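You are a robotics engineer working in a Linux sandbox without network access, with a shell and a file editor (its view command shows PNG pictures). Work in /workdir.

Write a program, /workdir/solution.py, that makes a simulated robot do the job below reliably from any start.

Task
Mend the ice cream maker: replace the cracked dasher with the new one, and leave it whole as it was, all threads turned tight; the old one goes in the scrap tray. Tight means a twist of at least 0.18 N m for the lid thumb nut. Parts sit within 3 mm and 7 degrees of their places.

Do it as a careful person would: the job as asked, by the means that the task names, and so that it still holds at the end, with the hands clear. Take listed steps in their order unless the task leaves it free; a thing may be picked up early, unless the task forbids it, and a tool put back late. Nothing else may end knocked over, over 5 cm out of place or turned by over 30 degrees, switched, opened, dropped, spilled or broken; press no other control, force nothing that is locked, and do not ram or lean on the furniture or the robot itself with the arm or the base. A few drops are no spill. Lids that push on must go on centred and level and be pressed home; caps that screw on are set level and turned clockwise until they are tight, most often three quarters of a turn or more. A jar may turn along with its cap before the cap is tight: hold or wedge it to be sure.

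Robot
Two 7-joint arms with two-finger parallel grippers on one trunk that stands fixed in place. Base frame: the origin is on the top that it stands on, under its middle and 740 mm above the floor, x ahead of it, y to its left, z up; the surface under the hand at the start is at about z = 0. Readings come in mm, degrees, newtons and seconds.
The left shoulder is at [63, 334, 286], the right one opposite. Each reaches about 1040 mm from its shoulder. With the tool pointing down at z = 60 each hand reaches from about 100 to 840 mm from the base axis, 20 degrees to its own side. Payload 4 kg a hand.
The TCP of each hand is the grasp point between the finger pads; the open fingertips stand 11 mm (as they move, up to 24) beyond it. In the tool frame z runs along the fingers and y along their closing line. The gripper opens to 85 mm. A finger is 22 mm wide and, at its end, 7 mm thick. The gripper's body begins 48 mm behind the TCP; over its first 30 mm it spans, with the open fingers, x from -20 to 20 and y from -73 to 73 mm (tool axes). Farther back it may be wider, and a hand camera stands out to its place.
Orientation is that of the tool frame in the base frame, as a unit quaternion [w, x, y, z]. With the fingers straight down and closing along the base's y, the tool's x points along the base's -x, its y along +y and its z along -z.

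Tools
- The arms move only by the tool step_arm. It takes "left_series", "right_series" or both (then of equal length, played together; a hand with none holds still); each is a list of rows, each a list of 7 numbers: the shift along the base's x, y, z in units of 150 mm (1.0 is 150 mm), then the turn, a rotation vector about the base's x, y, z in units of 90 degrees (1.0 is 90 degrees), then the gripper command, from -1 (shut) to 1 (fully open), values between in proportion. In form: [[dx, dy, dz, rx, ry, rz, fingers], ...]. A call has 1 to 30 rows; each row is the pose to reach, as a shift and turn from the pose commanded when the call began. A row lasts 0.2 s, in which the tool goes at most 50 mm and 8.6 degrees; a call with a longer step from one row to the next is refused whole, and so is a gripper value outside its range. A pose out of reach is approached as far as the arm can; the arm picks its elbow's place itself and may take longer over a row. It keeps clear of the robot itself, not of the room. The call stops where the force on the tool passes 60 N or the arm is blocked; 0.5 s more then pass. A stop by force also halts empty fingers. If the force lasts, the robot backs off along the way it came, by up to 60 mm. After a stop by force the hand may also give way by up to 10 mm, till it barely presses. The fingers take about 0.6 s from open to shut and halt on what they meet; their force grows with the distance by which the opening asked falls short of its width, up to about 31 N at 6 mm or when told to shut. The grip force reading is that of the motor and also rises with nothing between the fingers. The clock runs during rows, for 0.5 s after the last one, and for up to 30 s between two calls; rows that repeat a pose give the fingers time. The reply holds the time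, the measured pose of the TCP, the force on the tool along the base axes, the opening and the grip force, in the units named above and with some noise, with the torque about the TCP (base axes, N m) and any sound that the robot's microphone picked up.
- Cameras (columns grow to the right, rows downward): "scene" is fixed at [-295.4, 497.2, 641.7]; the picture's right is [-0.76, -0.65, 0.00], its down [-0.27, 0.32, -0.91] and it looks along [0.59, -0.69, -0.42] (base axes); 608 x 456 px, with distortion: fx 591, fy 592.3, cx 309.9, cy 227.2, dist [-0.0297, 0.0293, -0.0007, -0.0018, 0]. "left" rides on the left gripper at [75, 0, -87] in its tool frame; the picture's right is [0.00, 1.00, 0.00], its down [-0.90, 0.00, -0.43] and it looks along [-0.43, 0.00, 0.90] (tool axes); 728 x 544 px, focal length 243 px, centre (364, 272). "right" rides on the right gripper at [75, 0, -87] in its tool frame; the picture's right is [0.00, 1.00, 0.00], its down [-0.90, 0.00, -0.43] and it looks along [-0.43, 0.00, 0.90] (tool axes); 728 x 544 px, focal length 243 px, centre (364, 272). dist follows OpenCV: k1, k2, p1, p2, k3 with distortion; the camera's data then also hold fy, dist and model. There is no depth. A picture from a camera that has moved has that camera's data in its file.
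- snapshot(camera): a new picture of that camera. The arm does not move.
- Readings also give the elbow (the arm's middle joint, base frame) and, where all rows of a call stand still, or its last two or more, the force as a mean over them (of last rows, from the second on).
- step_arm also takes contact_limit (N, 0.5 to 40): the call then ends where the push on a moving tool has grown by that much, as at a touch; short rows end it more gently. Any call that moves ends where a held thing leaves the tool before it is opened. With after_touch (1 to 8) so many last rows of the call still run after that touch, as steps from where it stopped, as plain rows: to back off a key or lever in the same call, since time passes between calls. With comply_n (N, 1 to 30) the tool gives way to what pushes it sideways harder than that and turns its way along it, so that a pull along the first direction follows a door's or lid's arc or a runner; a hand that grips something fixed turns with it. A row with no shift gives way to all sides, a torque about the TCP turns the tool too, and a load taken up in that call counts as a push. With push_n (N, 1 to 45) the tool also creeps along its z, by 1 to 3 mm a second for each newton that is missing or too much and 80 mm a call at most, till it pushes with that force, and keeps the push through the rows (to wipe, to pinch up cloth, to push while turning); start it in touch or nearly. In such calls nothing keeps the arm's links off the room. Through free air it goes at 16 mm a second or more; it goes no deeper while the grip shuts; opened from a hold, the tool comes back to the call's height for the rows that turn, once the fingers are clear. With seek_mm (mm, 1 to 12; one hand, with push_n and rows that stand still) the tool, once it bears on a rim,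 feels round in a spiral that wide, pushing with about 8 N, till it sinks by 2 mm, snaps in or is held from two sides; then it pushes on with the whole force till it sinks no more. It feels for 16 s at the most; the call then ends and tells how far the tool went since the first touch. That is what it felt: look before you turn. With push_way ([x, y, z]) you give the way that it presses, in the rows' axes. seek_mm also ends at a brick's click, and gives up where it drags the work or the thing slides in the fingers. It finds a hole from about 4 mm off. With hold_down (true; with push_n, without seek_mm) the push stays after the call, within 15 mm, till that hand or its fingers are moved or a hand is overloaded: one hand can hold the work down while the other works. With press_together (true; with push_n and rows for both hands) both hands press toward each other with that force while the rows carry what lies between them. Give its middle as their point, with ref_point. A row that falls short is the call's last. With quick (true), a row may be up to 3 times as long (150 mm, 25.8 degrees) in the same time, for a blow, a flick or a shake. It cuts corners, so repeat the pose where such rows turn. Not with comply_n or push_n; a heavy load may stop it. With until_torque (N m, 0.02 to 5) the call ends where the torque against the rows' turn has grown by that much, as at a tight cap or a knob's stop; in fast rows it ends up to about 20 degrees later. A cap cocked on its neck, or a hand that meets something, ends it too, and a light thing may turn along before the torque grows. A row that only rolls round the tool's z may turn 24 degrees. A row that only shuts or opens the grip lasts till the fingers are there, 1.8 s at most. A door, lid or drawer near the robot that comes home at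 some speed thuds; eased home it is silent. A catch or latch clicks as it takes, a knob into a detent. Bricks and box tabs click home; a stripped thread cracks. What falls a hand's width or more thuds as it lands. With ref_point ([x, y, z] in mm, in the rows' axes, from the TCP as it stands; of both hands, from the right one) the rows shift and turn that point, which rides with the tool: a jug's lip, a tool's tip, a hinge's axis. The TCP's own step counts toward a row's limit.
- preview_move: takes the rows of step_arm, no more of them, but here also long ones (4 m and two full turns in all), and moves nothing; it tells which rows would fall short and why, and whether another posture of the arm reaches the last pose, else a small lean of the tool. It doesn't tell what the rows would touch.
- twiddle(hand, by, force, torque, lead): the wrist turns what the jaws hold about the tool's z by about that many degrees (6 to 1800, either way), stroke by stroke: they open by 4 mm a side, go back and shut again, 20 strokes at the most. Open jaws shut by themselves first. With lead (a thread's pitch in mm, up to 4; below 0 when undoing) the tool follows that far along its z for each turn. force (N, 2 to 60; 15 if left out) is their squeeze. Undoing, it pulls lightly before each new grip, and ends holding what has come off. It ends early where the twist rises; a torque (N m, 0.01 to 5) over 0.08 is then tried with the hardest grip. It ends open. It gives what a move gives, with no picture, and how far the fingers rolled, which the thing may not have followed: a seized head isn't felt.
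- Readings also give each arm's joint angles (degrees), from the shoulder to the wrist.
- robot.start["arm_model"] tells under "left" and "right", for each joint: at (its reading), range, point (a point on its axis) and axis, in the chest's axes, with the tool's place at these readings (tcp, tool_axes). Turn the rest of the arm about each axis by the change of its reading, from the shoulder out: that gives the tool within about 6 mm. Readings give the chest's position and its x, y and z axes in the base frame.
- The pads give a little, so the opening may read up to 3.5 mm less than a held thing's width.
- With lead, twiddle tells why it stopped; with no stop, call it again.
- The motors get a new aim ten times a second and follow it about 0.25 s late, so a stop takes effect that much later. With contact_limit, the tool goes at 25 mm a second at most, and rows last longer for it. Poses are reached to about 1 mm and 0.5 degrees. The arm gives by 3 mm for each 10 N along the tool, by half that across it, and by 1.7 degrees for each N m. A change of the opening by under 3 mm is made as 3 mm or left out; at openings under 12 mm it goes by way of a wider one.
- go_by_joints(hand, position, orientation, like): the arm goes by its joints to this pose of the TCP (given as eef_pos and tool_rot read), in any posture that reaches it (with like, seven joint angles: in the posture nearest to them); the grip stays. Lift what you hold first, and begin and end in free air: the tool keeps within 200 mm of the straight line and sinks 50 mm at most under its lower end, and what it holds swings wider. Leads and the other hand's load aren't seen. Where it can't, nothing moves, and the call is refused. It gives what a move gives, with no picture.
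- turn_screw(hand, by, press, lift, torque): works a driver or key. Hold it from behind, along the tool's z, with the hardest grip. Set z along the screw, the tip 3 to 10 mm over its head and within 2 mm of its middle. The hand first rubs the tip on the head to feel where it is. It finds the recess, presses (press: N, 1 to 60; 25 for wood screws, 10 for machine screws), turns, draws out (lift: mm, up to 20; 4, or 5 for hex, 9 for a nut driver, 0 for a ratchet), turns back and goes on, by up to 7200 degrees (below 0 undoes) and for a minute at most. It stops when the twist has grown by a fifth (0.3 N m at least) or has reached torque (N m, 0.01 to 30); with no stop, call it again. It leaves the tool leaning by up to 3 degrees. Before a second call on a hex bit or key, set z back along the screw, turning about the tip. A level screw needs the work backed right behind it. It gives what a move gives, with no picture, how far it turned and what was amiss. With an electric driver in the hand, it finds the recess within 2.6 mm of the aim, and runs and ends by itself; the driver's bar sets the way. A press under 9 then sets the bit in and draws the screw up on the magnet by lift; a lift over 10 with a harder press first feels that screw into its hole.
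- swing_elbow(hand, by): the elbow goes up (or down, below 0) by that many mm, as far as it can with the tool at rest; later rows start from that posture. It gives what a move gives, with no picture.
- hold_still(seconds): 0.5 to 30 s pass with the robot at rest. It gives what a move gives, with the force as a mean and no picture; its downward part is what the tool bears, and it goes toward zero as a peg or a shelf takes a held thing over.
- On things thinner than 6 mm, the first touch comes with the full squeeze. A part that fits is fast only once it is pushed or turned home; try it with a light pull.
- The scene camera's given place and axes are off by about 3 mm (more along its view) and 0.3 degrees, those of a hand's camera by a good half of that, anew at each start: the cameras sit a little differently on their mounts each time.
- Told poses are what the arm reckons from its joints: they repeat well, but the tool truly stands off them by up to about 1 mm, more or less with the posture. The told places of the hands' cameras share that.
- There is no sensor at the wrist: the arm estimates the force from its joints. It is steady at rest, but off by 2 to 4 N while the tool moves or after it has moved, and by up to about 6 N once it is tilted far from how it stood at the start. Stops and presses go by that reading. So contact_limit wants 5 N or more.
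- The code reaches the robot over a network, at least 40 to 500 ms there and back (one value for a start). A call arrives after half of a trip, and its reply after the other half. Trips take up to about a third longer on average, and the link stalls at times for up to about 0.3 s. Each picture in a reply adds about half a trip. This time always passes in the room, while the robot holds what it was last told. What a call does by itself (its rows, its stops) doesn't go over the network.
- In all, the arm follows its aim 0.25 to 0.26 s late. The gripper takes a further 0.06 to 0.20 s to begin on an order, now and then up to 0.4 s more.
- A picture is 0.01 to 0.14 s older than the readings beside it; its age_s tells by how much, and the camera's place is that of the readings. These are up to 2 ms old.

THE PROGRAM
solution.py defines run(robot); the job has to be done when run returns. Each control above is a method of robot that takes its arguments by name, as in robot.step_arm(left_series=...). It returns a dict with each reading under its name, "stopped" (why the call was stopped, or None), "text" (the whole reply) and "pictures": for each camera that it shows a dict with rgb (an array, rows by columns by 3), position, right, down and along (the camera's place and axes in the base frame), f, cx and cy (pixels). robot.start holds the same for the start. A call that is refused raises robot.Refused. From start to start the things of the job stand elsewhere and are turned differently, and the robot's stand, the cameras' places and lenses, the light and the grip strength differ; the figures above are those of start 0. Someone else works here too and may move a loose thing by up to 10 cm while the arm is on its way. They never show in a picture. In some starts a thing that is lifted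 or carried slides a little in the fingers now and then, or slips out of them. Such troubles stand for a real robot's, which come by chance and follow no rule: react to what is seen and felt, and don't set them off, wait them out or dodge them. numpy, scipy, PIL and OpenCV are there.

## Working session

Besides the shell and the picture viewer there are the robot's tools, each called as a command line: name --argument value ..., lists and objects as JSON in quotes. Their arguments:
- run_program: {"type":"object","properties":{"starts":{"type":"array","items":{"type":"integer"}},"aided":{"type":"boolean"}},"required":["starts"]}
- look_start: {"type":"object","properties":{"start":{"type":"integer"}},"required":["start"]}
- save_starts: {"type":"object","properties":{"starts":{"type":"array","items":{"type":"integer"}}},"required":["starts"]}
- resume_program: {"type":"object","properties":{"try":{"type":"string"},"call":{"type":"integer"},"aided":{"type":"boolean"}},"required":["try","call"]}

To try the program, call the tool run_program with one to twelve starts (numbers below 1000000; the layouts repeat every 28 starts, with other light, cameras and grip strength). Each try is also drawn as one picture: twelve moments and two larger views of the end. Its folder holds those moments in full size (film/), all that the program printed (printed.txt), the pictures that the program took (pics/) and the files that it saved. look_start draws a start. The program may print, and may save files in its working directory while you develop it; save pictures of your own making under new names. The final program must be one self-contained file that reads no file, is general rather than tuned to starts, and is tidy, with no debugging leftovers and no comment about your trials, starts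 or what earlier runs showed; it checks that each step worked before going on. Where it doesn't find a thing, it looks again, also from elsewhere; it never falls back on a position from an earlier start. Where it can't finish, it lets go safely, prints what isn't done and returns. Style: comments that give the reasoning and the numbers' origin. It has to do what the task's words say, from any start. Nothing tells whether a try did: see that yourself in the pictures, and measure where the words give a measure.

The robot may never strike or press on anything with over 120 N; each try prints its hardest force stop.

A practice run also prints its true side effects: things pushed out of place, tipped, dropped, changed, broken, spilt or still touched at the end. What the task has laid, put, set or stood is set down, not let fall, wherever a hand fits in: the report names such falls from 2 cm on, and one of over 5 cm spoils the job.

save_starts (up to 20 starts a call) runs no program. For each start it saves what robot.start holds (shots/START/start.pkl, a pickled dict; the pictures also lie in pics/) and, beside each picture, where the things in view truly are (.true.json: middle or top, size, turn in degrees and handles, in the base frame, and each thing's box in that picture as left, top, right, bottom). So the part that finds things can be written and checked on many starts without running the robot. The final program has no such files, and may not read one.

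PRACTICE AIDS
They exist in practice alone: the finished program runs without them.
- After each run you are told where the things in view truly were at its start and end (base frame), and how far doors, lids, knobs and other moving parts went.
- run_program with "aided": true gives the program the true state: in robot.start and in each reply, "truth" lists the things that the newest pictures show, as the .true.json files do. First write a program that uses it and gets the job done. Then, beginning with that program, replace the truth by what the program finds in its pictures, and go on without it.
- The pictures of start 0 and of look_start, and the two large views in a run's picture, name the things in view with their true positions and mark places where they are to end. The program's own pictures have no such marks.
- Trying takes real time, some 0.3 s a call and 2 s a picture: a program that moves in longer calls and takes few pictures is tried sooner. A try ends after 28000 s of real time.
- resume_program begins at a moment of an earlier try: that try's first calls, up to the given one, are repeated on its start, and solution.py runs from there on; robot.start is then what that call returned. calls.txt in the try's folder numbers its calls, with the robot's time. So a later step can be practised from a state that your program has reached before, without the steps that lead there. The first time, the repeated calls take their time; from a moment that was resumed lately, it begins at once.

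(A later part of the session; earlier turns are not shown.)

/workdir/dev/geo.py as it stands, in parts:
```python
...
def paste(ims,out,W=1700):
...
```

View /tmp/ends074.png

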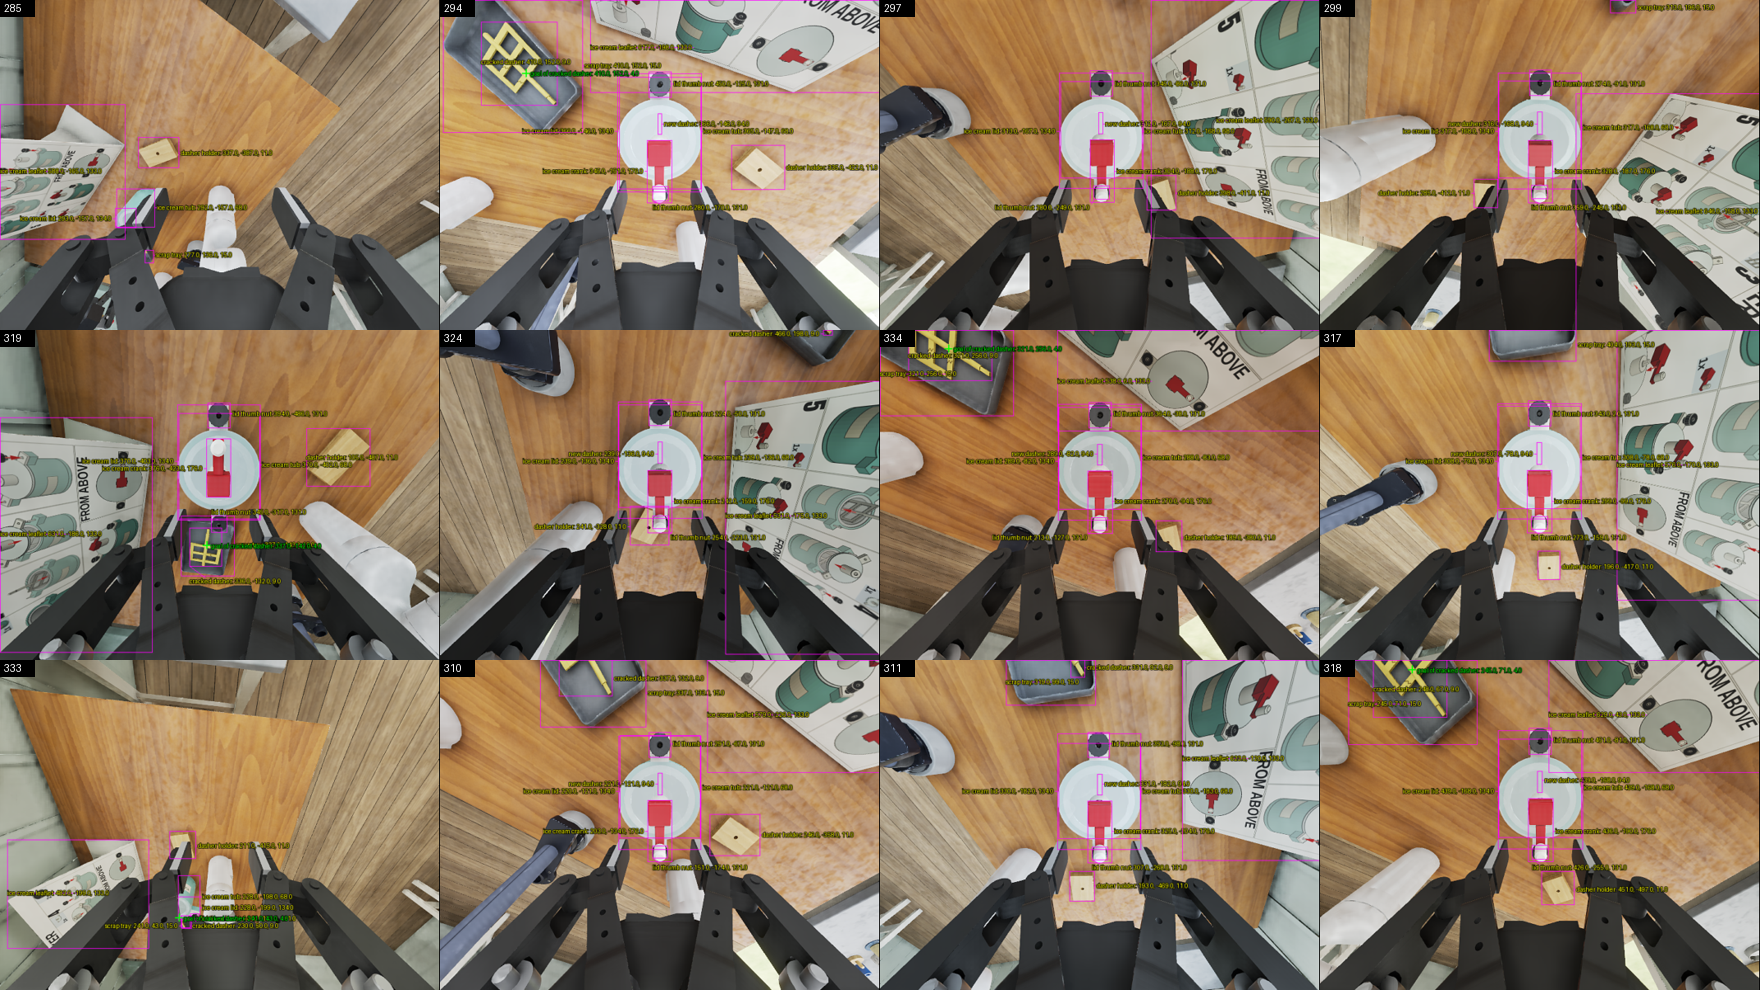

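View /workdir/runs/074_start297/film.png

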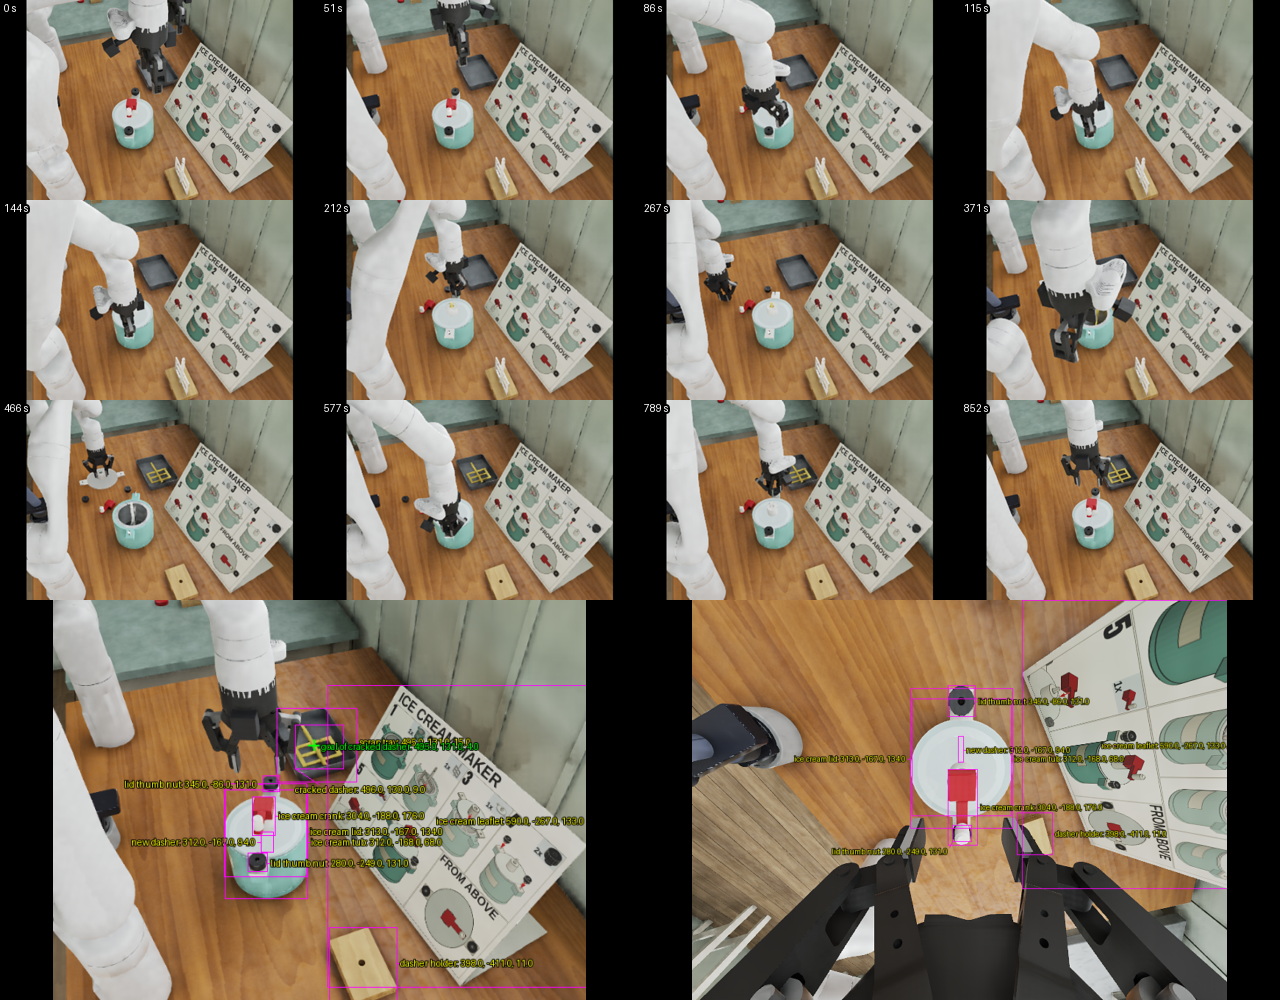

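```bash
cd /workdir && python - <<'E'
from PIL import Image
import glob
im=Image.new('RGB',(1072,800))
for i,s in enumerate((285,333)):
    im.paste(Image.open(f'runs/074_start{s}/film.png').convert('RGB').crop((52,600,588,1000)),(0,400*i))
    last=sorted(glob.glob(f'runs/074_start{s}/pics/*.png'))[-1]
    im.paste(Image.open(last).convert('RGB').resize((536,400)),(536,400*i))
im.save('/tmp/ends074b.png')
E
cat runs/066_*/printed.txt runs/067_*/printed.txt runs/074_*/printed.txt | sort | uniq -c; grep -l slipped runs/06[67]_*/printed.txt runs/074_*/printed.txt
```

```text
      1 Trying to lay the cracked dasher in the scrap tray: the cracked dasher slipped out of the fingers.
      1 Trying to put in the new dasher: the new dasher stops -5 mm off its seat.
      1 Trying to put on the crank: the crank is not where it was.
      2 Trying to put on the crank: the crank slipped out of the fingers.
      1 Trying to put on the lid: the lid slipped out of the fingers.
      1 Trying to screw the first thumb nut tight: the fingers closed to 0 mm instead of on the first thumb nut.
      1 Trying to screw the first thumb nut tight: the first thumb nut stops -1 mm off its seat.
      1 Trying to screw the second thumb nut tight: the second thumb nut is not where it was.
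      4 Trying to take off the crank: the crank slipped out of the fingers.
runs/066_start305/printed.txt
runs/067_start289/printed.txt
runs/067_start306/printed.txt
runs/074_start285/printed.txt
runs/074_start297/printed.txt
runs/074_start324/printed.txt
```

View /tmp/ends074b.png

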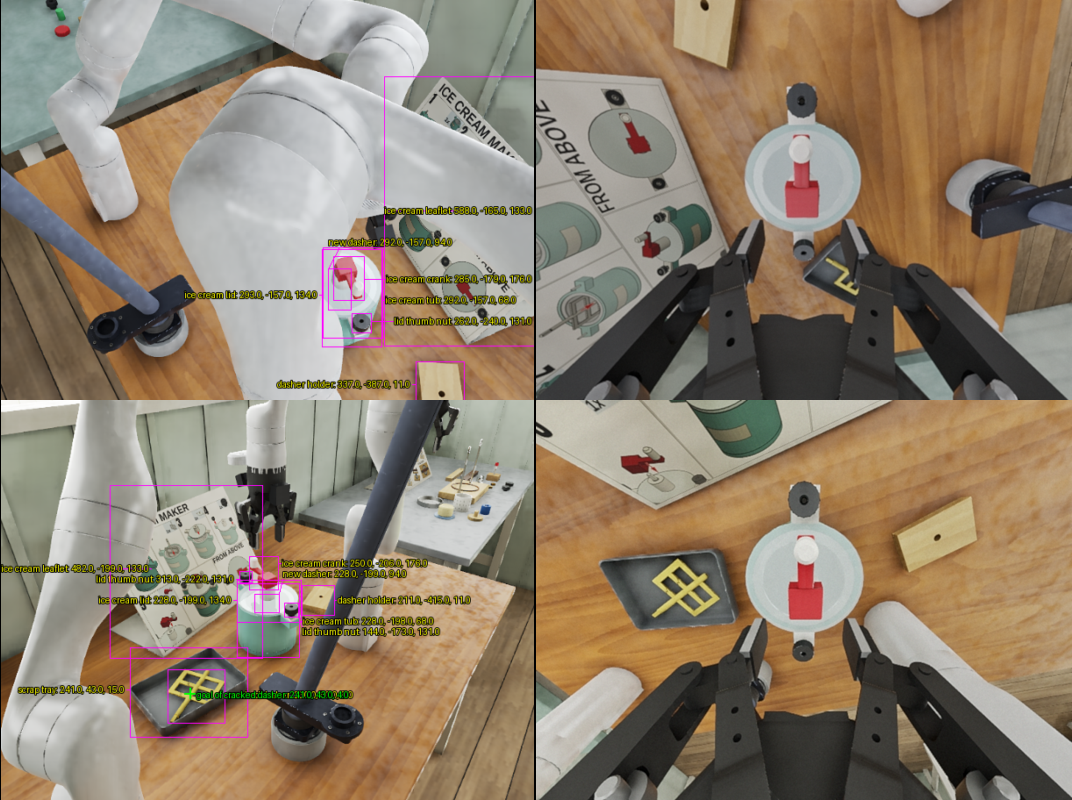

